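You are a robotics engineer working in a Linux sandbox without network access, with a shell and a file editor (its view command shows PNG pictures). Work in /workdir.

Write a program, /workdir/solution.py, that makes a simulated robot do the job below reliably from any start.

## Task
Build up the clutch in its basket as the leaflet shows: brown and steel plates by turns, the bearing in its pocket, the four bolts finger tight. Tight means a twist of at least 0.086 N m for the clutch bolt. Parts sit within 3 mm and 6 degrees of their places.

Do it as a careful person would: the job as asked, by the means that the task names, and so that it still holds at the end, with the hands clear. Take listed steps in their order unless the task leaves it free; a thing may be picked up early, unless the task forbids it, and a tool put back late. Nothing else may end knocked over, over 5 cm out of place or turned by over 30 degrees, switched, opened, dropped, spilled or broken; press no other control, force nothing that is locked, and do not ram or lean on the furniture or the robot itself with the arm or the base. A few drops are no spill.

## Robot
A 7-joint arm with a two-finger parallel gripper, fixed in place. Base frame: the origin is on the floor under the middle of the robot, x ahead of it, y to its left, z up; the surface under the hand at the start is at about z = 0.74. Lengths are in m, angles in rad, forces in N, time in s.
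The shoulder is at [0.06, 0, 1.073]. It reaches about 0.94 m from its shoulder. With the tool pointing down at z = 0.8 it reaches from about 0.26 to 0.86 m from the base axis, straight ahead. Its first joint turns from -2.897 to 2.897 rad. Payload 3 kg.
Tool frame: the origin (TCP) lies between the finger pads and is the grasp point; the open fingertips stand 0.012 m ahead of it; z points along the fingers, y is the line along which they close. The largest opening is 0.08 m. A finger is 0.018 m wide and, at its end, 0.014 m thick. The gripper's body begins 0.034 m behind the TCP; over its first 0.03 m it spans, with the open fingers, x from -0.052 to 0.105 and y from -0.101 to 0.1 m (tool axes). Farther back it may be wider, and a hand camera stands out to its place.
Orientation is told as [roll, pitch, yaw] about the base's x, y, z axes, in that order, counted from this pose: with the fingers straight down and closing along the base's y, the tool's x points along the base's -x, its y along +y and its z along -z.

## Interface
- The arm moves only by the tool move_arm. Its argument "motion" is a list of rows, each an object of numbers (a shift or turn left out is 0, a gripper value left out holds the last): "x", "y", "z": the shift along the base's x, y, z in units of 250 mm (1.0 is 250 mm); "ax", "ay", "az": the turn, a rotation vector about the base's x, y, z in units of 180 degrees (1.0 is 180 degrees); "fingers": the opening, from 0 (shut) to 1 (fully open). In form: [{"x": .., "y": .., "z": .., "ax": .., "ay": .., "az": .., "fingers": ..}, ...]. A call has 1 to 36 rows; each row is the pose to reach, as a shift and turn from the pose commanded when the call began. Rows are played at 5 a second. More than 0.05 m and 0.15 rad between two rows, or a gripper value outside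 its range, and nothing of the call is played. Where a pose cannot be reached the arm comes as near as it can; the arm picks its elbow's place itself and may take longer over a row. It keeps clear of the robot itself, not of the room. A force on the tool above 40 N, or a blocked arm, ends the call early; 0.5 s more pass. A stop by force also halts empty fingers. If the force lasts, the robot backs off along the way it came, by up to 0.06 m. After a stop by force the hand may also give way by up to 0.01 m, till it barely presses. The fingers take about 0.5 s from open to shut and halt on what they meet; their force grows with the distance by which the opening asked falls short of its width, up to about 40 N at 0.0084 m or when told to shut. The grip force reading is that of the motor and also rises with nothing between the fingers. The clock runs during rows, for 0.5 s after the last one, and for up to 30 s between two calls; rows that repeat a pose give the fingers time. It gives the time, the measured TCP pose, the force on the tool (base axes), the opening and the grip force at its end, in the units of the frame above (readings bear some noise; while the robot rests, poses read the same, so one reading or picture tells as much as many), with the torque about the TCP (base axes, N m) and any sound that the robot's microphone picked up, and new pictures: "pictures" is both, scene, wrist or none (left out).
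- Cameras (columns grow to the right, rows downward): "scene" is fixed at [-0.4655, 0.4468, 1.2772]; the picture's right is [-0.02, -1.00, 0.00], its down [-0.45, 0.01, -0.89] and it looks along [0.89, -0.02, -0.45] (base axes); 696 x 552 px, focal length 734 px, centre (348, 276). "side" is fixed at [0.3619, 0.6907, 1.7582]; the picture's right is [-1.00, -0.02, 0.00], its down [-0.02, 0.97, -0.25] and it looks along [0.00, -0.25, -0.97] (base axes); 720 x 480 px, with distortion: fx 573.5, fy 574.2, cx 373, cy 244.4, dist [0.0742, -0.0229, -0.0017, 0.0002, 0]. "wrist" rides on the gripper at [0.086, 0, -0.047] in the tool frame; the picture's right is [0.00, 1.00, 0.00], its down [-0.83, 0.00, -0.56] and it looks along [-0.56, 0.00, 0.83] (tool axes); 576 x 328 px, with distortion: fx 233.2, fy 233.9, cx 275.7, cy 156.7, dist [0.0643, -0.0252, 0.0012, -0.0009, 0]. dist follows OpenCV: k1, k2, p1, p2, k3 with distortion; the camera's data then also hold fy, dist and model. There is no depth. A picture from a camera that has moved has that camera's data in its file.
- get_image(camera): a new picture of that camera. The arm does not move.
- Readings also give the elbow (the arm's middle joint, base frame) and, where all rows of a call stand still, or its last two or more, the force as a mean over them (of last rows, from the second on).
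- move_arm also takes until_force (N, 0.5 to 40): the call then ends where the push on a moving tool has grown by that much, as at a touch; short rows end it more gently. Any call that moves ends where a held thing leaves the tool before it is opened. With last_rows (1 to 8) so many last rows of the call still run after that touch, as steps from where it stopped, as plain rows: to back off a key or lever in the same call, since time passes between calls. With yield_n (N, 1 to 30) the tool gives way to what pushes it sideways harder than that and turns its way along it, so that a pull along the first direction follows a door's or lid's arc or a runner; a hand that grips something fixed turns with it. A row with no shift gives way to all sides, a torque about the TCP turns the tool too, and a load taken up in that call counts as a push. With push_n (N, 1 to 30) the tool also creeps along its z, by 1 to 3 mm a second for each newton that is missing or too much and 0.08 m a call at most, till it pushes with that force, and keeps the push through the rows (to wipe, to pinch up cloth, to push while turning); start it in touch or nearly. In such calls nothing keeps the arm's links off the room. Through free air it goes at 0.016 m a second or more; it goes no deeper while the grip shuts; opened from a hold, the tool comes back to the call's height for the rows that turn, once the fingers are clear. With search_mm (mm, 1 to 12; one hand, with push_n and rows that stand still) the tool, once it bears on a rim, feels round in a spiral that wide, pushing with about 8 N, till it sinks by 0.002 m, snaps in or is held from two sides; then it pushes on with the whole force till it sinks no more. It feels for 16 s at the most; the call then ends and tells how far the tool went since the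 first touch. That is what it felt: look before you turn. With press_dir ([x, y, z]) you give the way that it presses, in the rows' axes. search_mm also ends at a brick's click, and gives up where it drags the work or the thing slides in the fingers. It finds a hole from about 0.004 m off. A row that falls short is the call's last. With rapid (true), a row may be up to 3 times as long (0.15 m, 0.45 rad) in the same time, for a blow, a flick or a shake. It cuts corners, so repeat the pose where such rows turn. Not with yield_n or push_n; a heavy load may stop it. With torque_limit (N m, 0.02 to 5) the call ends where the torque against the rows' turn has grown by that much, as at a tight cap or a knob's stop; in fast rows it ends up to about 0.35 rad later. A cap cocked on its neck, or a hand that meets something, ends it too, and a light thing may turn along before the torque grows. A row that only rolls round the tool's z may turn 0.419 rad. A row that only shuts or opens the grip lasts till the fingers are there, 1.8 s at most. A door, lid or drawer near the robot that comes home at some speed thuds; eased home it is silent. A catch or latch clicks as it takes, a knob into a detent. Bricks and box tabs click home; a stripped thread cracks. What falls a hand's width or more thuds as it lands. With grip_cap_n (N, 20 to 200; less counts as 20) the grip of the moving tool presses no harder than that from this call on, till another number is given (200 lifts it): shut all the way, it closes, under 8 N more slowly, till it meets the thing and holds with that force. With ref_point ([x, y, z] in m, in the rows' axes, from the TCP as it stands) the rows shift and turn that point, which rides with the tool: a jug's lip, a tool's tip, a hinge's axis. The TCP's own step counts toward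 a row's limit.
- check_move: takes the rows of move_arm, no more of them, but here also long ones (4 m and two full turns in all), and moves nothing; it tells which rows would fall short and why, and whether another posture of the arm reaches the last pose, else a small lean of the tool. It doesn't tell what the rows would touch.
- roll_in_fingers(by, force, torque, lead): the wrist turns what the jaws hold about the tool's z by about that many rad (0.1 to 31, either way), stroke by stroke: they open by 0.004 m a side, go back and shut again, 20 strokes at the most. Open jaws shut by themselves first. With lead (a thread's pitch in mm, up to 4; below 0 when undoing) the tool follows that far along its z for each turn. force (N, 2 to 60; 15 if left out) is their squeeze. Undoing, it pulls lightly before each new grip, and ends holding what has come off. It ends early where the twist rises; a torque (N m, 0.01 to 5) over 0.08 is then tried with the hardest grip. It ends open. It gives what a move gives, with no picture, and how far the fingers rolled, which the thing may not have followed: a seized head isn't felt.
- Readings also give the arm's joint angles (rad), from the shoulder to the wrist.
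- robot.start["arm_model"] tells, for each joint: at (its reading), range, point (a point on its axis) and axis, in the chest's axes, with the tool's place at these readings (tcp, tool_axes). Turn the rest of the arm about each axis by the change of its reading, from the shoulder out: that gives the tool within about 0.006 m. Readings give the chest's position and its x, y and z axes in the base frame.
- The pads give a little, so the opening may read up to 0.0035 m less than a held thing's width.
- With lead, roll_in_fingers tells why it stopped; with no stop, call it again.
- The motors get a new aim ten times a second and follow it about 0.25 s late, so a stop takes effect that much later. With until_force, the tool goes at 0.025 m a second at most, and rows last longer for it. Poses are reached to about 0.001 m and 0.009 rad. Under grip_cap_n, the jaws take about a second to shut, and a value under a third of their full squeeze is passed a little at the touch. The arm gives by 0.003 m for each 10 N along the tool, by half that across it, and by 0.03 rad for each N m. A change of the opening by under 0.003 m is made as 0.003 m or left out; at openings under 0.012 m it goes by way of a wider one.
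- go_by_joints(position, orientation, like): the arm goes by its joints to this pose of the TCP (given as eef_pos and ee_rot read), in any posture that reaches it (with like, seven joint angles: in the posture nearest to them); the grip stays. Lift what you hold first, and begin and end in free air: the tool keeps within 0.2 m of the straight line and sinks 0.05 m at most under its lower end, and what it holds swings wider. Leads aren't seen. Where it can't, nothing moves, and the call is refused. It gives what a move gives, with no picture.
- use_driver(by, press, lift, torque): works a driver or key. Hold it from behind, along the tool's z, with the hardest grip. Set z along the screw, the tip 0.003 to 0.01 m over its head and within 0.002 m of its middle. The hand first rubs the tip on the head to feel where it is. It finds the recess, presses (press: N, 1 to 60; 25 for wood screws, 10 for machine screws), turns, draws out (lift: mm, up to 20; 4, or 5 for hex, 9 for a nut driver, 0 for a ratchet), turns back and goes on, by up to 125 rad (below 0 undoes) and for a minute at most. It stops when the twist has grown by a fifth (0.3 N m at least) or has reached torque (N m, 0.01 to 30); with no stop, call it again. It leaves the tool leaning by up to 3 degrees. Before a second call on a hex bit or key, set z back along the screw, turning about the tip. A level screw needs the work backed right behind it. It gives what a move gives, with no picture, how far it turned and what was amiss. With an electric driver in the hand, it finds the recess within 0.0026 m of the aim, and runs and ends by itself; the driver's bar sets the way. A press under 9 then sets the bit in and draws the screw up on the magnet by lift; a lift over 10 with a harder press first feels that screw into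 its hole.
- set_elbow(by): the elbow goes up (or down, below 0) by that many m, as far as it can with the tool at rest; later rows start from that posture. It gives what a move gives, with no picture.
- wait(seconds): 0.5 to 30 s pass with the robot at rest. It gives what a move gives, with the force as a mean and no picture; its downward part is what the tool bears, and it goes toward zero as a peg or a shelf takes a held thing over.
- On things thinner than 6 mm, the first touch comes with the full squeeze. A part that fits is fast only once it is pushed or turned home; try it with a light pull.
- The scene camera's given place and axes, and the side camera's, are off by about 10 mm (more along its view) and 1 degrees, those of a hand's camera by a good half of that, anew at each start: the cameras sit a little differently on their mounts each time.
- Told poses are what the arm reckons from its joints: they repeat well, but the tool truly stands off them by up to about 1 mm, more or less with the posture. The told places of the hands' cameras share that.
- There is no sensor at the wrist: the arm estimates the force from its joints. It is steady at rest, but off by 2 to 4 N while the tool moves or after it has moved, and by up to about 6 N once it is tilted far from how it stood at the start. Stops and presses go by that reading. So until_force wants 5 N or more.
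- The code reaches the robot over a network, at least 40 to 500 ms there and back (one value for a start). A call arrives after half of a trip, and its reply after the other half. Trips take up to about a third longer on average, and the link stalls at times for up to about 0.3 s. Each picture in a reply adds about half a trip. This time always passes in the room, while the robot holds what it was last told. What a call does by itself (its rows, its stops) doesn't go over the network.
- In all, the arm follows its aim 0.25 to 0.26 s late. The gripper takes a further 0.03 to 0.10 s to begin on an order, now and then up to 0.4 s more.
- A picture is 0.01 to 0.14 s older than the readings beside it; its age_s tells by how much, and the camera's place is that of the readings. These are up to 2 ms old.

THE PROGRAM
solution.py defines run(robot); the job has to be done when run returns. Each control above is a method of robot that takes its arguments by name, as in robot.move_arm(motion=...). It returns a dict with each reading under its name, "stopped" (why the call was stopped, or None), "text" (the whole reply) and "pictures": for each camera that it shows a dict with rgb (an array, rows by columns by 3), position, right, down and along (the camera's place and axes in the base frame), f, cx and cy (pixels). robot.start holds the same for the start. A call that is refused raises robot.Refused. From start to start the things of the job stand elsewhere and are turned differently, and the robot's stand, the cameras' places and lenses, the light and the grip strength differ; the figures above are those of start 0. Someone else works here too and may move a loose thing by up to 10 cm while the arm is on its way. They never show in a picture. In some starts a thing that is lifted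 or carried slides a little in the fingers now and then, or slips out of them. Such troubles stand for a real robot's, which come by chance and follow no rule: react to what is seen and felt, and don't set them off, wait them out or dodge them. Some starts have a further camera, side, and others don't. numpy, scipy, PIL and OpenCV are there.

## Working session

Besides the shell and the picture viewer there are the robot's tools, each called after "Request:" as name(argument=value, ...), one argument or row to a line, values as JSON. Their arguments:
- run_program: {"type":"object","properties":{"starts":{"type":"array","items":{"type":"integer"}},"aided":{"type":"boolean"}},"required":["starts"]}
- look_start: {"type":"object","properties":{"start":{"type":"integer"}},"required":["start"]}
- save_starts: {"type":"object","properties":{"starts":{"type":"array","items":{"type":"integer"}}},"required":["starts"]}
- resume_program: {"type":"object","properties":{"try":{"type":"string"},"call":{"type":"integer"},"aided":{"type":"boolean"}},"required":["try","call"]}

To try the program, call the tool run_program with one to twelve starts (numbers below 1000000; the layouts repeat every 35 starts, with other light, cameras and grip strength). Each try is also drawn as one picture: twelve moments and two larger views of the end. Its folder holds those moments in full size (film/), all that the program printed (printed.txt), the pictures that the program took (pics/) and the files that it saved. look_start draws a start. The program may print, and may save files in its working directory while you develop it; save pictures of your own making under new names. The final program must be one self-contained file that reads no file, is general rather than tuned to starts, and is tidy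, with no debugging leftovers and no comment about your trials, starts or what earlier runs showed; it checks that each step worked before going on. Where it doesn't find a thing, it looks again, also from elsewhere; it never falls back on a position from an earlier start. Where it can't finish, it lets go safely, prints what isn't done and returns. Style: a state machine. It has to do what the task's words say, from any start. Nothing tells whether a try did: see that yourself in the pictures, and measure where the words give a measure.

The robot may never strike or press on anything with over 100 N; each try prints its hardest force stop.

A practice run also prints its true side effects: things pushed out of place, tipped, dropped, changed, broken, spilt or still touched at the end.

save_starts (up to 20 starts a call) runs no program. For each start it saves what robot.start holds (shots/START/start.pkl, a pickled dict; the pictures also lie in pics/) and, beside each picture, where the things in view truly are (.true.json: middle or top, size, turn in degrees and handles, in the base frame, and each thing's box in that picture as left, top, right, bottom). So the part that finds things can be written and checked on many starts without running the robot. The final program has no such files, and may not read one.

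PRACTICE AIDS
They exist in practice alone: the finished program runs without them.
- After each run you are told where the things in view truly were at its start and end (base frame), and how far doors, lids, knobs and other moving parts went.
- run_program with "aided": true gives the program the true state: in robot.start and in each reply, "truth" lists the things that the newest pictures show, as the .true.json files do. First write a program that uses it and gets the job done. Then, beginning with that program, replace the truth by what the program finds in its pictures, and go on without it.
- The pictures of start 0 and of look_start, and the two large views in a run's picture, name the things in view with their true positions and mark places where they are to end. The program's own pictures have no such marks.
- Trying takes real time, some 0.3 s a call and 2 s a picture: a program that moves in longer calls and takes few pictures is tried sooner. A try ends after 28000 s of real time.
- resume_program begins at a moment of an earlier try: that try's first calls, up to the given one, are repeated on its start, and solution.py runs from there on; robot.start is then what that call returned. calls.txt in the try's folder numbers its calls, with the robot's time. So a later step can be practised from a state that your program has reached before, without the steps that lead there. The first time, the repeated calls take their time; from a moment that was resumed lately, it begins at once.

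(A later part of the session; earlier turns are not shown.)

Request:
run_program(
  starts=[36,44,47,62,53,59,39,68],
  aided=true,
)

```text
start 36: the program ran to its end; ended at 1023 s after 534 calls; force stops 1, the hardest at 40 N; side effects: cl friction2 is still touched; picture: runs/026_start36/film.png
truly, at the start (base frame, m): friction plate middle [0.378, 0.456, 0.752], turned -49.0 degrees; steel plate middle [0.556, 0.293, 0.751], turned -46.0 degrees; friction plate middle [0.231, 0.606, 0.752], turned -45.0 degrees; steel plate middle [0.624, 0.404, 0.751], turned -45.0 degrees; friction plate middle [0.325, 0.7, 0.752], turned -45.0 degrees; steel plate middle [0.725, 0.459, 0.751], turned -49.0 degrees; friction plate middle [0.419, 0.794, 0.752], turned -45.0 degrees; pressure plate middle [0.585, 0.693, 0.749], turned -35.0 degrees; clutch spring middle [0.352, 0.553, 0.752], turned 73.0 degrees; clutch spring middle [0.403, 0.353, 0.752], turned 30.0 degrees; clutch spring middle [0.695, 0.613, 0.752], turned -117.0 degrees; clutch spring middle [0.384, 0.634, 0.752], turned 130.0 degrees; lifter plate middle [0.3, 0.521, 0.753], turned -40.0 degrees; release bearing middle [0.489, 0.384, 0.745], turned 176.0 degrees; clutch bolt middle [0.523, 0.478, 0.748], turned 69.0 degrees; clutch bolt middle [0.569, 0.46, 0.755], turned -45.0 degrees
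truly, at the end (base frame, m): friction plate middle [0.491, 0.552, 0.767], turned 45.0 degrees; steel plate middle [0.491, 0.552, 0.77], turned -45.0 degrees; friction plate middle [0.492, 0.552, 0.773], turned -45.0 degrees; steel plate middle [0.492, 0.552, 0.775], turned 45.0 degrees; friction plate middle [0.491, 0.555, 0.845], turned 1.0 degrees; steel plate middle [0.726, 0.458, 0.751], turned -47.0 degrees; friction plate middle [0.492, 0.555, 0.791], turned 124.0 degrees; pressure plate middle [0.585, 0.693, 0.749], turned -35.0 degrees; clutch spring middle [0.352, 0.553, 0.752], turned 73.0 degrees; clutch spring middle [0.403, 0.353, 0.752], turned 30.0 degrees; clutch spring middle [0.695, 0.613, 0.752], turned -117.0 degrees; clutch spring middle [0.384, 0.634, 0.752], turned 130.0 degrees; lifter plate middle [0.3, 0.521, 0.753], turned -40.0 degrees; release bearing middle [0.489, 0.384, 0.745], turned 176.0 degrees; clutch bolt middle [0.523, 0.478, 0.748], turned 69.0 degrees; clutch bolt middle [0.569, 0.46, 0.755], turned -45.0 degrees
Setback: the brown plate does not sit in its place (t 305)
Setback: the brown plate is not where it was (t 380)
Setback: the brown plate does not go in (t 499)
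Setback: the brown plate is not where it was (t 519)
Setback: the brown plate does not sit in its place (t 637)
Setback: the brown plate does not go in (t 755)
Setback: the brown plate is not where it was (t 775)
Setback: no brown plate is in sight (t 828)
Setback: the brown plate does not go in (t 952)
Setback: the brown plate does not go in (t 1019)
Not done: brown plate not fitted; steel plate not fitted; brown plate not fitted; pressure plate not fitted; spring not fitted; spring not fitted; spring not fitted; spring not fitted; lifter plate not fitted; bearing not fitted; bolt not fitted; bolt not fitted; bolt not fitted; bolt not fitted (t 1022)

start 44: the program ran to its end; ended at 753 s after 438 calls; force stops 3, the hardest at 55 N; side effects: none; picture: runs/026_start44/film.png
truly, at the start (base frame, m): friction plate middle [0.274, 0.417, 0.752], turned -41.0 degrees; steel plate middle [0.422, 0.274, 0.751], turned -50.0 degrees; friction plate middle [0.125, 0.571, 0.752], turned -45.0 degrees; steel plate middle [0.529, 0.341, 0.751], turned -45.0 degrees; friction plate middle [0.268, 0.618, 0.747], turned -46.0 degrees; steel plate middle [0.627, 0.405, 0.751], turned -46.0 degrees; friction plate middle [0.372, 0.79, 0.747], turned -51.0 degrees; pressure plate middle [0.511, 0.61, 0.749], turned 50.0 degrees; clutch spring middle [0.471, 0.49, 0.752], turned 176.0 degrees; clutch spring middle [0.396, 0.375, 0.752], turned -14.0 degrees; clutch spring middle [0.59, 0.545, 0.752], turned -75.0 degrees; clutch spring middle [0.408, 0.631, 0.752], turned -21.0 degrees; lifter plate middle [0.183, 0.471, 0.752], turned -39.0 degrees; release bearing middle [0.301, 0.312, 0.745], turned 54.0 degrees; clutch bolt middle [0.428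, 0.39, 0.755], turned -45.0 degrees; clutch bolt middle [0.485, 0.408, 0.748], turned 169.0 degrees
truly, at the end (base frame, m): friction plate middle [0.385, 0.518, 0.771], turned -90.0 degrees; steel plate middle [0.386, 0.467, 0.781], turned -99.0 degrees; friction plate middle [0.386, 0.516, 0.768], turned -45.0 degrees; steel plate middle [0.385, 0.517, 0.784], turned -45.0 degrees; friction plate middle [0.268, 0.618, 0.747], turned -46.0 degrees; steel plate middle [0.626, 0.404, 0.751], turned 0.0 degrees; friction plate middle [0.372, 0.79, 0.747], turned -51.0 degrees; pressure plate middle [0.511, 0.61, 0.749], turned 50.0 degrees; clutch spring middle [0.471, 0.49, 0.752], turned 176.0 degrees; clutch spring middle [0.396, 0.375, 0.752], turned -14.0 degrees; clutch spring middle [0.59, 0.545, 0.752], turned -75.0 degrees; clutch spring middle [0.408, 0.631, 0.752], turned -21.0 degrees; lifter plate middle [0.183, 0.471, 0.752], turned -39.0 degrees; release bearing middle [0.301, 0.312, 0.745], turned 54.0 degrees; clutch bolt middle [0.428, 0.39, 0.755], turned -45.0 degrees; clutch bolt middle [0.485, 0.408, 0.748], turned 169.0 degrees
Setback: the brown plate does not sit in its place (t 98)
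Setback: the steel plate does not go in (t 217)
Setback: the steel plate does not go in (t 264)
Setback: the steel plate does not go in (t 323)
Setback: the steel plate does not go in (t 384)
Setback: the steel plate is not where it was (t 403)
Setback: the steel plate does not sit in its place (t 538)
Setback: the steel plate does not sit in its place (t 640)
Setback: the steel plate does not go in (t 733)
Setback: the hand was stopped on its way up: stopped in row 4: the force on the tool passed its limit at 44 N (the readings are from after the stop); the commanded pose is now the measured one (t 747)
Setback: the hand was stopped on its way up: stopped in row 4: the force on the tool passed its limit at 55 N (the readings are from after the stop); the commanded pose is now the measured one (t 751)
Not done: steel plate not fitted; brown plate not fitted; steel plate not fitted; brown plate not fitted; steel plate not fitted; brown plate not fitted; pressure plate not fitted; spring not fitted; spring not fitted; spring not fitted; spring not fitted; lifter plate not fitted; bearing not fitted; bolt not fitted; bolt not fitted; bolt not fitted; bolt not fitted (t 753)

start 47: the program ran to its end; ended at 906 s after 521 calls; force stops 0; side effects: cl friction3 is still touched; picture: runs/026_start47/film.png
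truly, at the start (base frame, m): friction plate middle [0.439, 0.375, 0.752], turned -49.0 degrees; steel plate middle [0.595, 0.225, 0.751], turned -45.0 degrees; friction plate middle [0.305, 0.536, 0.752], turned -46.0 degrees; steel plate middle [0.72, 0.315, 0.751], turned -42.0 degrees; friction plate middle [0.413, 0.624, 0.752], turned -47.0 degrees; steel plate middle [0.798, 0.485, 0.746], turned -43.0 degrees; friction plate middle [0.49, 0.723, 0.752], turned -45.0 degrees; pressure plate middle [0.697, 0.566, 0.749], turned -119.0 degrees; clutch spring middle [0.569, 0.374, 0.752], turned -42.0 degrees; clutch spring middle [0.569, 0.68, 0.752], turned 50.0 degrees; clutch spring middle [0.527, 0.612, 0.752], turned -81.0 degrees; clutch spring middle [0.609, 0.631, 0.752], turned -102.0 degrees; lifter plate middle [0.378, 0.454, 0.753], turned -45.0 degrees; release bearing middle [0.489, 0.284, 0.745], turned 19.0 degrees; clutch bolt middle [0.57, 0.316, 0.748], turned -39.0 degrees; clutch bolt middle [0.669, 0.383, 0.748], turned -120.0 degrees
truly, at the end (base frame, m): friction plate middle [0.562, 0.481, 0.768], turned -135.0 degrees; steel plate middle [0.292, 0.544, 0.754], turned 65.0 degrees; friction plate middle [0.303, 0.534, 0.752], turned -46.0 degrees; steel plate middle [0.72, 0.314, 0.751], turned -42.0 degrees; friction plate middle [0.539, 0.453, 0.789], turned -46.0 degrees; steel plate middle [0.798, 0.484, 0.746], turned -43.0 degrees; friction plate middle [0.589, 0.239, 0.813], turned 159.0 degrees; pressure plate middle [0.697, 0.566, 0.749], turned -119.0 degrees; clutch spring middle [0.569, 0.374, 0.752], turned -42.0 degrees; clutch spring middle [0.569, 0.68, 0.752], turned 50.0 degrees; clutch spring middle [0.527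, 0.612, 0.752], turned -81.0 degrees; clutch spring middle [0.609, 0.631, 0.752], turned -102.0 degrees; lifter plate middle [0.378, 0.454, 0.753], turned -45.0 degrees; release bearing middle [0.489, 0.284, 0.745], turned 19.0 degrees; clutch bolt middle [0.57, 0.316, 0.748], turned -39.0 degrees; clutch bolt middle [0.669, 0.383, 0.748], turned -120.0 degrees
Setback: the fingers do not get at the brown plate (t 161)
Setback: the fingers do not get at the brown plate (t 216)
Setback: the fingers do not get at the brown plate (t 293)
Setback: the fingers do not get at the brown plate (t 372)
Setback: the brown plate does not sit in its place (t 489)
Setback: the brown plate does not go in (t 642)
Setback: the brown plate is not where it was (t 662)
Setback: no brown plate is in sight (t 719)
Setback: the fingers do not get at the brown plate (t 798)
Setback: the brown plate is not where it was (t 904)
Not done: brown plate not fitted; steel plate not fitted; brown plate not fitted; steel plate not fitted; brown plate not fitted; pressure plate not fitted; spring not fitted; spring not fitted; spring not fitted; spring not fitted; lifter plate not fitted; bearing not fitted; bolt not fitted; bolt not fitted; bolt not fitted; bolt not fitted (t 906)

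start 62: the program ran to its end; ended at 697 s after 386 calls; force stops 0; side effects: none; picture: runs/026_start62/film.png
truly, at the start (base frame, m): friction plate middle [0.317, 0.448, 0.752], turned -45.0 degrees; steel plate middle [0.449, 0.295, 0.747], turned -40.0 degrees; friction plate middle [0.161, 0.606, 0.752], turned -45.0 degrees; steel plate middle [0.564, 0.376, 0.751], turned -45.0 degrees; friction plate middle [0.255, 0.7, 0.752], turned -45.0 degrees; steel plate middle [0.689, 0.497, 0.748], turned -51.0 degrees; friction plate middle [0.397, 0.807, 0.748], turned -39.0 degrees; pressure plate middle [0.518, 0.65, 0.749], turned -45.0 degrees; clutch spring middle [0.328, 0.346, 0.752], turned -46.0 degrees; clutch spring middle [0.184, 0.499, 0.752], turned 50.0 degrees; clutch spring middle [0.347, 0.597, 0.752], turned 127.0 degrees; clutch spring middle [0.486, 0.737, 0.752], turned 47.0 degrees; lifter plate middle [0.233, 0.528, 0.753], turned -55.0 degrees; release bearing middle [0.421, 0.397, 0.745], turned 37.0 degrees; clutch bolt middle [0.386, 0.483, 0.748], turned 149.0 degrees; clutch bolt middle [0.467, 0.489, 0.748], turned -130.0 degrees
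truly, at the end (base frame, m): friction plate middle [0.451, 0.577, 0.787], turned 117.0 degrees; steel plate middle [0.449, 0.295, 0.747], turned -40.0 degrees; friction plate middle [0.152, 0.635, 0.752], turned -113.0 degrees; steel plate middle [0.564, 0.376, 0.751], turned -45.0 degrees; friction plate middle [0.255, 0.7, 0.752], turned -45.0 degrees; steel plate middle [0.689, 0.497, 0.748], turned -51.0 degrees; friction plate middle [0.397, 0.807, 0.748], turned -39.0 degrees; pressure plate middle [0.518, 0.65, 0.749], turned -45.0 degrees; clutch spring middle [0.328, 0.346, 0.752], turned -46.0 degrees; clutch spring middle [0.184, 0.499, 0.752], turned 50.0 degrees; clutch spring middle [0.347, 0.597, 0.752], turned 127.0 degrees; clutch spring middle [0.486, 0.737, 0.752], turned 47.0 degrees; lifter plate middle [0.233, 0.528, 0.753], turned -55.0 degrees; release bearing middle [0.421, 0.397, 0.745], turned 37.0 degrees; clutch bolt middle [0.386, 0.483, 0.748], turned 149.0 degrees; clutch bolt middle [0.467, 0.489, 0.748], turned -130.0 degrees
Setback: the brown plate does not sit in its place (t 105)
Setback: the brown plate does not go in (t 185)
Setback: the brown plate is not where it was (t 203)
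Setback: the brown plate does not go in (t 305)
Setback: the brown plate does not go in (t 367)
Setback: the brown plate does not go in (t 429)
Setback: the brown plate is not where it was (t 447)
Setback: the brown plate does not go in (t 560)
Setback: the brown plate is not where it was (t 577)
Setback: the brown plate is not where it was (t 696)
Not done: brown plate not fitted; steel plate not fitted; brown plate not fitted; steel plate not fitted; brown plate not fitted; steel plate not fitted; brown plate not fitted; pressure plate not fitted; spring not fitted; spring not fitted; spring not fitted; spring not fitted; lifter plate not fitted; bearing not fitted; bolt not fitted; bolt not fitted; bolt not fitted; bolt not fitted (t 697)

start 53: the program ran to its end; ended at 1166 s after 605 calls; force stops 0; side effects: cl friction3 is still touched; picture: runs/026_start53/film.png
truly, at the start (base frame, m): friction plate middle [0.324, 0.342, 0.749], turned -45.0 degrees; steel plate middle [0.468, 0.215, 0.751], turned -56.0 degrees; friction plate middle [0.161, 0.535, 0.752], turned -45.0 degrees; steel plate middle [0.575, 0.314, 0.751], turned -45.0 degrees; friction plate middle [0.255, 0.629, 0.752], turned -45.0 degrees; steel plate middle [0.655, 0.4, 0.751], turned -43.0 degrees; friction plate middle [0.347, 0.715, 0.752], turned -46.0 degrees; pressure plate middle [0.483, 0.584, 0.749], turned -148.0 degrees; clutch spring middle [0.383, 0.279, 0.752], turned -28.0 degrees; clutch spring middle [0.359, 0.617, 0.752], turned 148.0 degrees; clutch spring middle [0.675, 0.485, 0.752], turned 81.0 degrees; clutch spring middle [0.612, 0.553, 0.752], turned -61.0 degrees; lifter plate middle [0.267, 0.478, 0.749], turned -48.0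 degrees; release bearing middle [0.444, 0.337, 0.745], turned 129.0 degrees; clutch bolt middle [0.395, 0.416, 0.75], turned -141.0 degrees; clutch bolt middle [0.516, 0.362, 0.748], turned -160.0 degrees
truly, at the end (base frame, m): friction plate middle [0.421, 0.482, 0.767], turned -45.0 degrees; steel plate middle [0.421, 0.482, 0.77], turned -45.0 degrees; friction plate middle [0.421, 0.482, 0.773], turned -45.0 degrees; steel plate middle [0.421, 0.482, 0.775], turned -45.0 degrees; friction plate middle [0.421, 0.483, 0.778], turned -45.0 degrees; steel plate middle [0.392, 0.451, 0.803], turned 168.0 degrees; friction plate middle [0.42, 0.479, 0.844], turned -45.0 degrees; pressure plate middle [0.483, 0.584, 0.749], turned -148.0 degrees; clutch spring middle [0.383, 0.279, 0.752], turned -28.0 degrees; clutch spring middle [0.351, 0.593, 0.752], turned 110.0 degrees; clutch spring middle [0.675, 0.485, 0.752], turned 81.0 degrees; clutch spring middle [0.612, 0.553, 0.752], turned -61.0 degrees; lifter plate middle [0.267, 0.478, 0.749], turned -48.0 degrees; release bearing middle [0.444, 0.337, 0.745], turned 129.0 degrees; clutch bolt middle [0.395, 0.416, 0.75], turned -141.0 degrees; clutch bolt middle [0.516, 0.362, 0.748], turned -160.0 degrees
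Setback: the steel plate does not sit in its place (t 316)
Setback: no steel plate is in sight (t 348)
Setback: the brown plate does not go in (t 505)
Setback: the brown plate does not go in (t 569)
Setback: the brown plate is not where it was (t 588)
Setback: the brown plate does not go in (t 691)
Setback: the brown plate does not go in (t 757)
Setback: the brown plate does not go in (t 818)
Setback: the brown plate does not go in (t 892)
Setback: the brown plate is not where it was (t 911)
Setback: the brown plate is not where it was (t 1020)
Setback: the brown plate does not go in (t 1163)
Not done: brown plate not fitted; pressure plate not fitted; spring not fitted; spring not fitted; spring not fitted; spring not fitted; lifter plate not fitted; bearing not fitted; bolt not fitted; bolt not fitted; bolt not fitted; bolt not fitted (t 1166)

start 59: the program ran to its end; ended at 929 s after 526 calls; force stops 1, the hardest at 40 N; side effects: none; picture: runs/026_start59/film.png
truly, at the start (base frame, m): friction plate middle [0.387, 0.378, 0.752], turned -45.0 degrees; steel plate middle [0.578, 0.194, 0.749], turned -29.0 degrees; friction plate middle [0.231, 0.535, 0.752], turned -45.0 degrees; steel plate middle [0.665, 0.294, 0.751], turned -45.0 degrees; friction plate middle [0.325, 0.629, 0.752], turned -45.0 degrees; steel plate middle [0.711, 0.42, 0.751], turned -41.0 degrees; friction plate middle [0.419, 0.723, 0.752], turned -45.0 degrees; pressure plate middle [0.61, 0.583, 0.749], turned -43.0 degrees; clutch spring middle [0.508, 0.672, 0.752], turned -11.0 degrees; clutch spring middle [0.457, 0.582, 0.752], turned -89.0 degrees; clutch spring middle [0.71, 0.536, 0.752], turned -73.0 degrees; clutch spring middle [0.537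, 0.648, 0.752], turned 52.0 degrees; lifter plate middle [0.329, 0.483, 0.75], turned -34.0 degrees; release bearing middle [0.51, 0.315, 0.745], turned 144.0 degrees; clutch bolt middle [0.534, 0.354, 0.755], turned -45.0 degrees; clutch bolt middle [0.52, 0.417, 0.749], turned -18.0 degrees
truly, at the end (base frame, m): friction plate middle [0.657, 0.302, 0.752], turned -88.0 degrees; steel plate middle [0.491, 0.481, 0.796], turned 45.0 degrees; friction plate middle [0.497, 0.484, 0.791], turned 28.0 degrees; steel plate middle [0.491, 0.481, 0.794], turned -165.0 degrees; friction plate middle [0.492, 0.481, 0.768], turned -45.0 degrees; steel plate middle [0.717, 0.42, 0.747], turned -36.0 degrees; friction plate middle [0.419, 0.723, 0.752], turned -45.0 degrees; pressure plate middle [0.61, 0.583, 0.749], turned -43.0 degrees; clutch spring middle [0.508, 0.672, 0.752], turned -11.0 degrees; clutch spring middle [0.457, 0.582, 0.752], turned -89.0 degrees; clutch spring middle [0.71, 0.536, 0.752], turned -73.0 degrees; clutch spring middle [0.537, 0.648, 0.752], turned 52.0 degrees; lifter plate middle [0.329, 0.483, 0.75], turned -34.0 degrees; release bearing middle [0.51, 0.315, 0.745], turned 144.0 degrees; clutch bolt middle [0.534, 0.354, 0.755], turned -45.0 degrees; clutch bolt middle [0.52, 0.417, 0.749], turned -18.0 degrees
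Setback: the brown plate does not sit in its place (t 102)
Setback: the brown plate does not sit in its place (t 184)
Setback: the steel plate has slipped out of the fingers (t 308)
Setback: the steel plate does not go in (t 410)
Setback: the steel plate does not go in (t 462)
Setback: the steel plate is not where it was (t 482)
Setback: the steel plate does not go in (t 592)
Setback: the steel plate is not where it was (t 612)
Setback: the fingers do not get at the steel plate (t 691)
Setback: the steel plate does not go in (t 792)
Setback: the steel plate is not where it was (t 812)
Setback: the steel plate does not go in (t 924)
Not done: steel plate not fitted; brown plate not fitted; steel plate not fitted; brown plate not fitted; steel plate not fitted; brown plate not fitted; pressure plate not fitted; spring not fitted; spring not fitted; spring not fitted; spring not fitted; lifter plate not fitted; bearing not fitted; bolt not fitted; bolt not fitted; bolt not fitted; bolt not fitted (t 929)

start 39: the program ran to its end; ended at 790 s after 538 calls; force stops 2, the hardest at 40 N; side effects: none; picture: runs/026_start39/film.png
truly, at the start (base frame, m): friction plate middle [0.257, 0.37, 0.752], turned -40.0 degrees; steel plate middle [0.396, 0.216, 0.751], turned -47.0 degrees; friction plate middle [0.09, 0.535, 0.752], turned -45.0 degrees; steel plate middle [0.494, 0.305, 0.751], turned -45.0 degrees; friction plate middle [0.191, 0.63, 0.752], turned -45.0 degrees; steel plate middle [0.581, 0.437, 0.747], turned -40.0 degrees; friction plate middle [0.278, 0.723, 0.752], turned -45.0 degrees; pressure plate middle [0.368, 0.647, 0.749], turned -38.0 degrees; clutch spring middle [0.431, 0.575, 0.752], turned 155.0 degrees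; clutch spring middle [0.138, 0.376, 0.752], turned 95.0 degrees; clutch spring middle [0.273, 0.542, 0.752], turned 146.0 degrees; clutch spring middle [0.465, 0.547, 0.752], turned -93.0 degrees; lifter plate middle [0.153, 0.447, 0.753], turned -51.0 degrees; release bearing middle [0.353, 0.294, 0.745], turned 134.0 degrees; clutch bolt middle [0.369, 0.394, 0.748], turned 0.0 degrees; clutch bolt middle [0.413, 0.338, 0.748], turned -76.0 degrees
truly, at the end (base frame, m): friction plate middle [0.351, 0.481, 0.768], turned 45.0 degrees; steel plate middle [0.285, 0.516, 0.768], turned -39.0 degrees; friction plate middle [0.351, 0.482, 0.782], turned -179.0 degrees; steel plate middle [0.494, 0.305, 0.751], turned -45.0 degrees; friction plate middle [0.351, 0.481, 0.785], turned -45.0 degrees; steel plate middle [0.58, 0.437, 0.747], turned -40.0 degrees; friction plate middle [0.105, 0.612, 0.749], turned 50.0 degrees; pressure plate middle [0.368, 0.647, 0.749], turned -38.0 degrees; clutch spring middle [0.431, 0.575, 0.752], turned 155.0 degrees; clutch spring middle [0.138, 0.376, 0.752], turned 95.0 degrees; clutch spring middle [0.241, 0.588, 0.752], turned 162.0 degrees; clutch spring middle [0.465, 0.547, 0.752], turned -93.0 degrees; lifter plate middle [0.153, 0.447, 0.753], turned -51.0 degrees; release bearing middle [0.353, 0.294, 0.745], turned 134.0 degrees; clutch bolt middle [0.369, 0.394, 0.748], turned 0.0 degrees; clutch bolt middle [0.413, 0.338, 0.748], turned -76.0 degrees
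Setback: the arm was stopped on its way: stopped in row 9: the force on the tool passed its limit at 40 N (the readings are from after the stop); the commanded pose is now the measured one (t 130)
Setback: the brown plate does not go in (t 174)
Setback: the brown plate is not where it was (t 191)
Setback: the fingers do not get at the brown plate (t 253)
Setback: the brown plate does not sit in its place (t 343)
Setback: the brown plate does not sit in its place (t 464)
Setback: the brown plate does not go in (t 557)
Setback: the brown plate is not where it was (t 574)
Setback: no brown plate is in sight (t 614)
Setback: the brown plate is not where it was (t 706)
Setback: the brown plate is not where it was (t 788)
Not done: brown plate not fitted; steel plate not fitted; brown plate not fitted; steel plate not fitted; brown plate not fitted; pressure plate not fitted; spring not fitted; spring not fitted; spring not fitted; spring not fitted; lifter plate not fitted; bearing not fitted; bolt not fitted; bolt not fitted; bolt not fitted; bolt not fitted (t 790)

start 68: the program ran to its end; ended at 701 s after 472 calls; force stops 0; side effects: none; picture: runs/026_start68/film.png
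truly, at the start (base frame, m): friction plate middle [0.211, 0.411, 0.752], turned -46.0 degrees; steel plate middle [0.366, 0.244, 0.751], turned -50.0 degrees; friction plate middle [0.063, 0.561, 0.752], turned -46.0 degrees; steel plate middle [0.457, 0.332, 0.751], turned -43.0 degrees; friction plate middle [0.143, 0.657, 0.752], turned -43.0 degrees; steel plate middle [0.579, 0.458, 0.749], turned -49.0 degrees; friction plate middle [0.259, 0.77, 0.752], turned -50.0 degrees; pressure plate middle [0.405, 0.614, 0.749], turned -42.0 degrees; clutch spring middle [0.282, 0.646, 0.752], turned 14.0 degrees; clutch spring middle [0.506, 0.605, 0.752], turned 138.0 degrees; clutch spring middle [0.458, 0.56, 0.752], turned 62.0 degrees; clutch spring middle [0.242, 0.618, 0.752], turned -74.0 degrees; lifter plate middle [0.15, 0.502, 0.752], turned -54.0 degrees; release bearing middle [0.258, 0.34, 0.745], turned 146.0 degrees; clutch bolt middle [0.317, 0.375, 0.748], turned 58.0 degrees; clutch bolt middle [0.356, 0.442, 0.748], turned -39.0 degrees
truly, at the end (base frame, m): friction plate middle [0.314, 0.517, 0.768], turned 45.0 degrees; steel plate middle [0.313, 0.518, 0.785], turned -118.0 degrees; friction plate middle [0.063, 0.561, 0.752], turned -46.0 degrees; steel plate middle [0.315, 0.517, 0.787], turned -45.0 degrees; friction plate middle [0.143, 0.657, 0.752], turned -43.0 degrees; steel plate middle [0.313, 0.515, 0.789], turned -71.0 degrees; friction plate middle [0.259, 0.77, 0.752], turned -50.0 degrees; pressure plate middle [0.405, 0.614, 0.749], turned -42.0 degrees; clutch spring middle [0.282, 0.646, 0.752], turned 14.0 degrees; clutch spring middle [0.506, 0.605, 0.752], turned 138.0 degrees; clutch spring middle [0.458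, 0.56, 0.752], turned 62.0 degrees; clutch spring middle [0.242, 0.618, 0.752], turned -74.0 degrees; lifter plate middle [0.15, 0.502, 0.752], turned -54.0 degrees; release bearing middle [0.258, 0.34, 0.745], turned 146.0 degrees; clutch bolt middle [0.317, 0.375, 0.748], turned 58.0 degrees; clutch bolt middle [0.356, 0.442, 0.748], turned -39.0 degrees
Setback: the steel plate does not sit in its place (t 147)
Setback: the steel plate does not sit in its place (t 238)
Setback: the steel plate does not sit in its place (t 338)
Setback: no steel plate is in sight (t 386)
Setback: no steel plate is in sight (t 436)
Setback: no steel plate is in sight (t 489)
Setback: no steel plate is in sight (t 540)
Setback: no steel plate is in sight (t 594)
Setback: no steel plate is in sight (t 644)
Setback: no steel plate is in sight (t 698)
Not done: steel plate not fitted; brown plate not fitted; steel plate not fitted; brown plate not fitted; steel plate not fitted; brown plate not fitted; pressure plate not fitted; spring not fitted; spring not fitted; spring not fitted; spring not fitted; lifter plate not fitted; bearing not fitted; bolt not fitted; bolt not fitted; bolt not fitted; bolt not fitted (t 701)
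```

```bash
cd /workdir/dev; ls; wc -l src/*.py; ls /workdir/runs | tail -20
```

```text
S.py
_all.py
ba0.py
build.py
col0.py
common.py
dimfit.py
dims1.py
dims2.py
dims3.py
done.py
ed.py
last.sh
lg.sh
lib0.py
log.py
resume.py
sheet.py
src
t1.py
t10.py
t11.py
t12.py
t13.py
t14.py
t15.py
t16.py
t2.py
t3.py
t4.py
t5.py
t6.py
t7.py
t8.py
t9.py
x1.py
x10.py
x2.py
x3.py
x4.py
x5.py
x6.py
x7.py
x8.py
x9.py
  115 src/a_geometry.py
   98 src/b_shapes.py
   80 src/c_parts.py
  278 src/d_vision.py
   86 src/e_kinds.py
  174 src/f_arm.py
  212 src/g_bench.py
  132 src/h_find.py
  180 src/i_grasp.py
  334 src/j_job.py
 1689 total
019_start9
020_start3
021_start3
022_start3
023_start0
023_start1
023_start12
023_start3
023_start4
023_start9
024_start3
025_start3
026_start36
026_start39
026_start44
026_start47
026_start53
026_start59
026_start62
026_start68
```

```bash
cd /workdir/dev; cat src/j_job.py
```

```text
# ----------------------------------------------------------------- the job

BENCH_HEIGHT = 0.74
HOVER = 92 * MM            # a part waits with its foot this high over the basket
SCREWING_TIPS = 86 * MM    # fingertips that turn a bolt just clear the bearing
BOLT_FREE = 19 * MM        # an opening that turns freely around a bolt's head
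PITCH, THREAD = 1 * MM, 6 * MM
STROKE = np.pi
PRISED = 1 * MM            # by this much a head that stands fast opens the jaws, past its flats
MAX_SETBACKS = 9           # for one part


class Job:
    """The state machine.  Each state is a method that returns the next state, or None."""

    def __init__(self, robot):
        self.arm = Arm(robot)
        self.bench = self.pilot = None
        self.todo, self.loose = list(SEATS), []    # seats to fill, bolts to tighten
        self.sightings = {}                        # of parts on the bench, by kind
        self.rests = []                            # where plates lay within easy reach
        self.part = self.views = self.grasp = self.seat = self.release = None
        self.proud = 0.0                           # how far a bolt has yet to go in
        self.setbacks, self.avoid = 0, []

    def run(self):
        state = self.find_basket
        while state is not None:
            print(f"{state.__name__} t {self.arm.reply['t']:.0f}")  #DEV
            try:
                state = state()
            except (Setback, self.arm.robot.Refused) as setback:
                print(f"Setback: {setback}")
                self.setbacks += 1
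                state = self.recover if self.setbacks <= MAX_SETBACKS else self.give_up

    @property
    def kind(self):
        return self.todo[0].kind if self.todo else BOLT

    @property
    def seats(self):
        """Where the next part may go."""
        if self.kind is SPRING:
            return sorted((s for s in self.todo if s.kind is SPRING), key=lambda s: -s.place[1])
        return [self.todo[0], BORE] if self.kind is BOLT else self.todo[:1]

    @property
    def holding(self):
        return len(self.pilot.load) > 0 and abs(self.arm.opening - self.kind.shut) > 2 * MM

    @property
    def held(self):
        return self.arm.pose @ self.grasp.hold

    def height_of(self, pose):
        return pose.p[2] - self.bench.height

    # ---- finding

    def find_basket(self):
        for guess in spot_basket(self.arm, BENCH_HEIGHT):
            basket = measure_basket(self.arm, guess)
            if basket is not None:
                self.bench = Bench(basket)
                self.pilot = Pilot(self.arm, self.bench)
                return self.survey
        return self.give_up

    def survey(self):
        self.pilot.survey(closely=self.setbacks > 1)
        self.sightings = {}
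        return self.choose

    def choose(self):
        """Takes the nearest part of the kind that is next."""
        self.pilot.straighten()
        if not self.todo:
            return self.tighten
        if self.kind not in self.sightings:
            count = sum(seat.kind is self.kind for seat in self.todo)
            self.sightings[self.kind] = sight(self.bench, self.kind, count)
        if not self.sightings[self.kind]:
            raise Setback(f"no {self.kind.name} is in sight")
        self.part, self.seat = self.sightings[self.kind].pop(0), None
        return self.examine

    def examine(self):
        """Measures the part from close by and plans how to take it."""
        kind = self.kind
        self.views = [self.pilot.look(self.part.p, 0.15, steep=True)]
        self.views.append(self.pilot.look(self.part.p, others=self.views))
        fit = measure(self.bench, self.views, kind, self.part.p)
        if fit is None:
            raise Setback(f"the {kind.name} is not where it was")
        self.part = fit.pose
        self.grasp = plan_grasp(self.bench, self.views, kind, self.part, self.seats, self.avoid)
        if self.grasp is not None:
            return self.pick
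        if self.sightings[kind]:
            return self.choose
        raise Setback(f"the {kind.name} cannot be reached")

    # ---- handling

    def pick(self):
        arm, kind, grasp = self.arm, self.kind, self.grasp
        tool = self.part @ grasp.hold.inverse()
        self.avoid.append(tool)
        lift = self.bench.height + CLUTTER + 5 * MM - tool(finger_points(grasp.room))[:, 2].min()
        lift = max(np.round(lift, 3), 0.012)
        self.pilot.approach(tool, lift, grasp.room)
        fit = fit_shape([self.pilot.snap()], kind.shape, self.part, spread(0.7, 0.3, 0.3, 0.7),
                        (4, 2.5, 1.5), self.bench.covers, kind.body_colour)
        print(f"   hover q {fit.quality:.2f} n {fit.count} moved {fit.pose.step_from(self.part) * 1e3}")  #DEV
        if fit.quality < 0.25 * kind.quality:
            raise Setback(f"the {kind.name} is not under the hand")
        if fit.quality > 0.6 * kind.quality:
            self.part = fit.pose
        arm.settle_at((self.part @ grasp.hold.inverse()).shifted(Z * lift))
        if self.pilot.lower(lift) > 4.5 * MM:
            raise Setback(f"the fingers do not get at the {kind.name}")
        self.close_on(self.part)
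        if not grasp.final:
            return self.put_down
        if kind.ring:
            self.rests.append(self.part)
        return self.carry

    def close_on(self, part):
        """Grips a part, which the fingers centre between them, and lifts it."""
        arm, kind, grasp = self.arm, self.kind, self.grasp
        hold = arm.pose.inverse() @ part
        arm.set_fingers(kind.shut)
        if abs(arm.opening - kind.shut) < 2 * MM:
            raise Setback(f"the fingers missed the {kind.name}")
        if grasp.final and abs(arm.opening - kind.width) > 4 * MM:
            raise Setback(f"the fingers did not get a proper hold of the {kind.name}")
        self.note_hold(Pose([hold.p[0], grasp.hold.p[1], hold.p[2]], hold.R))
        self.pilot.rise(0.025)
        self.require_hold()

    def note_hold(self, hold):
        self.grasp.hold = hold
        self.pilot.load = hold(np.r_[self.kind.shape.points[::5], [-Z * self.kind.foot]])

    def require_hold(self):
        if not self.holding:
            raise Setback(f"the {self.kind.name} has slipped out of the fingers")

    def let_go(self):
        kind, opening = self.kind, self.arm.opening
        if self.arm.reply["grasp_force"]:
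            self.arm.set_fingers(kind.room - 2 * MM if kind.ring else max(opening + 7 * MM, 0.02))
        self.pilot.load = NO_POINTS
        self.pilot.withdraw()

    def put_down(self):
        """Moves the part to where it can be taken anew, in the way that it has to go in."""
        rests = self.rests if self.kind.ring else []
        place = plan_put_down(self.bench, self.kind, self.part, self.grasp, rests)
        if place is None:
            raise Setback(f"there is no place to put the {self.kind.name} down")
        self.pilot.approach(place @ self.grasp.hold.inverse(), 0.03)
        self.pilot.lower(0.028 if self.kind.ring else 0.03)
        self.let_go()
        self.part, self.seat = place, None
        return self.examine

    def setting_in(self):
        """The hand that lets the part go in its seat, and how far above that it waits first."""
        drop = np.round(HOVER + self.kind.foot - self.height_of(self.release), 3)
        return self.release @ self.grasp.hold.inverse(), drop

    def carry(self, seats=None):
        opening = self.arm.opening + (0 if self.kind.ring else 7 * MM)
        _, self.seat, self.release = plan_release(self.bench, seats or self.seats,
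                                                  self.grasp.hold, opening)
        if self.seat is None:
            raise Setback(f"the {self.kind.name} cannot be set in as it is held")
        print(f"   release at {self.bench.basket.inverse()(self.release.p) * 1e3}, twist {twist_of(self.release @ self.grasp.hold.inverse()) / DEG:.0f} lean {angle_between((self.release @ self.grasp.hold.inverse()).axis, -Z) / DEG:.0f} w {self.arm.opening * 1e3:.1f}")  #DEV
        self.pilot.approach(*self.setting_in())
        return self.check_hold

    def carry_to_bore(self):
        return self.carry([BORE])

    def check_hold(self):
        """Measures how the part sits in the fingers, in case it has slid."""
        self.require_hold()
        kind, before = self.kind, self.grasp.hold
        fit = measure_hold(self.arm.view(in_hand=True), kind, before)
        slide = length(fit.pose(-Z * kind.foot) - before(-Z * kind.foot))
        print(f"   in hand q {fit.quality:.2f} n {fit.count} moved {fit.pose.step_from(before) * 1e3} slide {slide * 1e3:.1f}")  #DEV
        if fit.quality > 0.6 * kind.quality and (kind is not BOLT or slide > 1.2 * MM):
            self.note_hold(fit.pose)
            if slide > 3 * MM or angle_between(before.axis, fit.pose.axis) > 5 * DEG:
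                self.setbacks += 1
                print(f"The {kind.name} has slid in the fingers.")
                return self.carry if self.setbacks <= MAX_SETBACKS else self.give_up
        return self.set_in

    def set_in(self):
        """Lowers the part till the basket guides it, feeling for the way if it catches."""
        arm = self.arm
        hand, drop = self.setting_in()
        arm.settle_at(hand.shifted(Z * drop))
        print(f"   off by {arm.pose.step_from(hand.shifted(Z * drop)) * 1e3}")  #DEV
        self.pilot.lower(drop)
        print(f"   part at {self.bench.basket.inverse()(self.held.p) * 1e3}")  #DEV
        if self.holding and self.height_of(self.held) > self.seat.guided:
            arm.feel_for_hole()
            print(f"   searched, part at {self.bench.basket.inverse()(self.held.p) * 1e3}")  #DEV
        if self.holding and self.height_of(self.held) > self.seat.guided:
            raise Setback(f"the {self.kind.name} does not go in")
        self.let_go()
        if self.seat is BORE:
            return self.centre_bolt
        self.proud = THREAD
        return self.run_down if self.kind is BOLT else self.verify

    def verify(self):
        """Looks whether the part sits in its place, from another side if it does not seem so."""
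        kind, seated, views = self.kind, self.bench.basket @ flat_pose(self.seat.place), []
        for _ in range(3):
            views.append(self.pilot.look(seated.p, 0.13, others=views))
            self.proud = height_over_seat(self.bench, views, self.seat)
            if self.proud is not None and abs(self.proud) < (4 if kind is SPRING else 1.6) * MM:
                if kind is BOLT:
                    self.loose.append(self.seat)
                self.todo.remove(self.seat)
                self.setbacks, self.avoid = 0, []
                return self.choose
        if kind is BOLT and self.proud is not None and self.setbacks < MAX_SETBACKS:
            self.setbacks += 2
            return self.run_down
        self.seat = None
        raise Setback(f"the {kind.name} does not sit in its place")

    # ---- bolts

    def reach_bolt(self, place, tips, twist, opening):
        """Brings the open fingers down around a bolt's head, with their tips to a height."""
        point = self.bench.basket([*place[:2], tips + FINGERTIP])
        hand = Pose(point, hand_turn(bearing_of(point) + twist))
        self.pilot.approach(hand, 0.014, opening)
        self.arm.settle_at(hand.shifted(Z * 0.014))
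        if self.pilot.lower(0.014) > 2.5 * MM:
            raise Setback("the fingers do not get around the bolt")
        self.arm.settle_at(hand)

    def centre_bolt(self):
        """Centres the bolt that stands in the bearing by two crossed grips, and lifts it."""
        arm = self.arm
        self.reach_bolt(BORE.place, BEARING_TOP + BOLT.tips, -45 * DEG, BOLT.room)
        arm.set_fingers(0)
        centre = [*arm.pose.p[:2], self.bench.height + BEARING_TOP]
        arm.roll(-90 * DEG, BOLT.room)
        self.part = flat_pose(centre, arm.pose.yaw)
        self.grasp = Grasp(Pose(), BOLT.room, 0, True)
        self.close_on(self.part)
        return self.carry

    def run_down(self):
        """Screws the bolt in, stroke by stroke, to just short of its seat."""
        arm = self.arm
        self.reach_bolt(self.seat.place, SCREWING_TIPS, np.mean(TWIST_RANGE) + STROKE / 2, BOLT_FREE)
        for _ in range(round(self.proud / PITCH * 2 * np.pi / STROKE) - 1):
            stopped = arm.roll(STROKE, 0)
            print(f"   stroke w {arm.opening * 1e3:.1f} F {arm.force} off {self.bench.basket.inverse()(arm.pose.p) * 1e3} q {arm.reply['joint angles']}")  #DEV
            if stopped or arm.opening < BOLT.width / 2 or arm.roll(-STROKE, BOLT_FREE):
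                break
        self.let_go()
        return self.verify

    def tighten(self):
        """Turns the next bolt on till it stands fast and its head prises the hardest grip open."""
        if not self.loose:
            return self.finish
        arm, step = self.arm, 10 * DEG
        tips = SCREWING_TIPS - 0.5 * MM * min(self.setbacks, 2)
        self.reach_bolt(self.loose[0].place, tips, np.mean(TWIST_RANGE) + STROKE / 2, BOLT_FREE)
        for _ in range(4):
            arm.set_fingers(0)
            least = arm.opening
            for _ in range(round(STROKE / step)):
                if arm.move(arm.aim.spun(step)) or arm.opening < BOLT.width / 2:
                    raise Setback("the fingers lost the bolt's head")
                print(f"   tighten w {arm.opening * 1e3:.1f} torque {arm.reply['ft_torque'][2]}")  #DEV
                least = min(least, arm.opening)
                if arm.opening > least + PRISED:
                    self.let_go()
                    self.loose.pop(0)
                    self.setbacks = 0
                    return self.tighten
            arm.roll(-STROKE, BOLT_FREE)
        raise Setback("the bolt does not get tight")

    # ---- ends

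    def recover(self):
        """Frees the hand after a setback, and goes on from what it then finds."""
        if self.pilot is None:
            return self.find_basket
        self.arm.call("wait", seconds=1)
        if self.holding:
            self.pilot.withdraw()
            upright_bolt = self.kind is BOLT and self.part.tilt < 45 * DEG
            return self.carry_to_bore if upright_bolt and self.seat is not BORE else self.put_down
        self.let_go()
        self.pilot.straighten()
        if not self.todo:
            return self.tighten
        return self.survey if self.seat in (None, BORE) else self.verify

    def finish(self):
        with contextlib.suppress(Setback):
            self.pilot.rise(0.1)
        print("The clutch is built up and its bolts are tight.")

    def give_up(self):
        if self.pilot is not None:
            with contextlib.suppress(Setback, self.arm.robot.Refused):
                if self.holding:
                    self.pilot.lower(self.height_of(self.held))
                self.let_go()
        missing = [f"{seat.kind.name} not fitted" for seat in self.todo]
        print("Not done:", "; ".join(missing + ["bolt not tightened"] * len(self.loose)))


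def run(robot):
    Job(robot).run()
```

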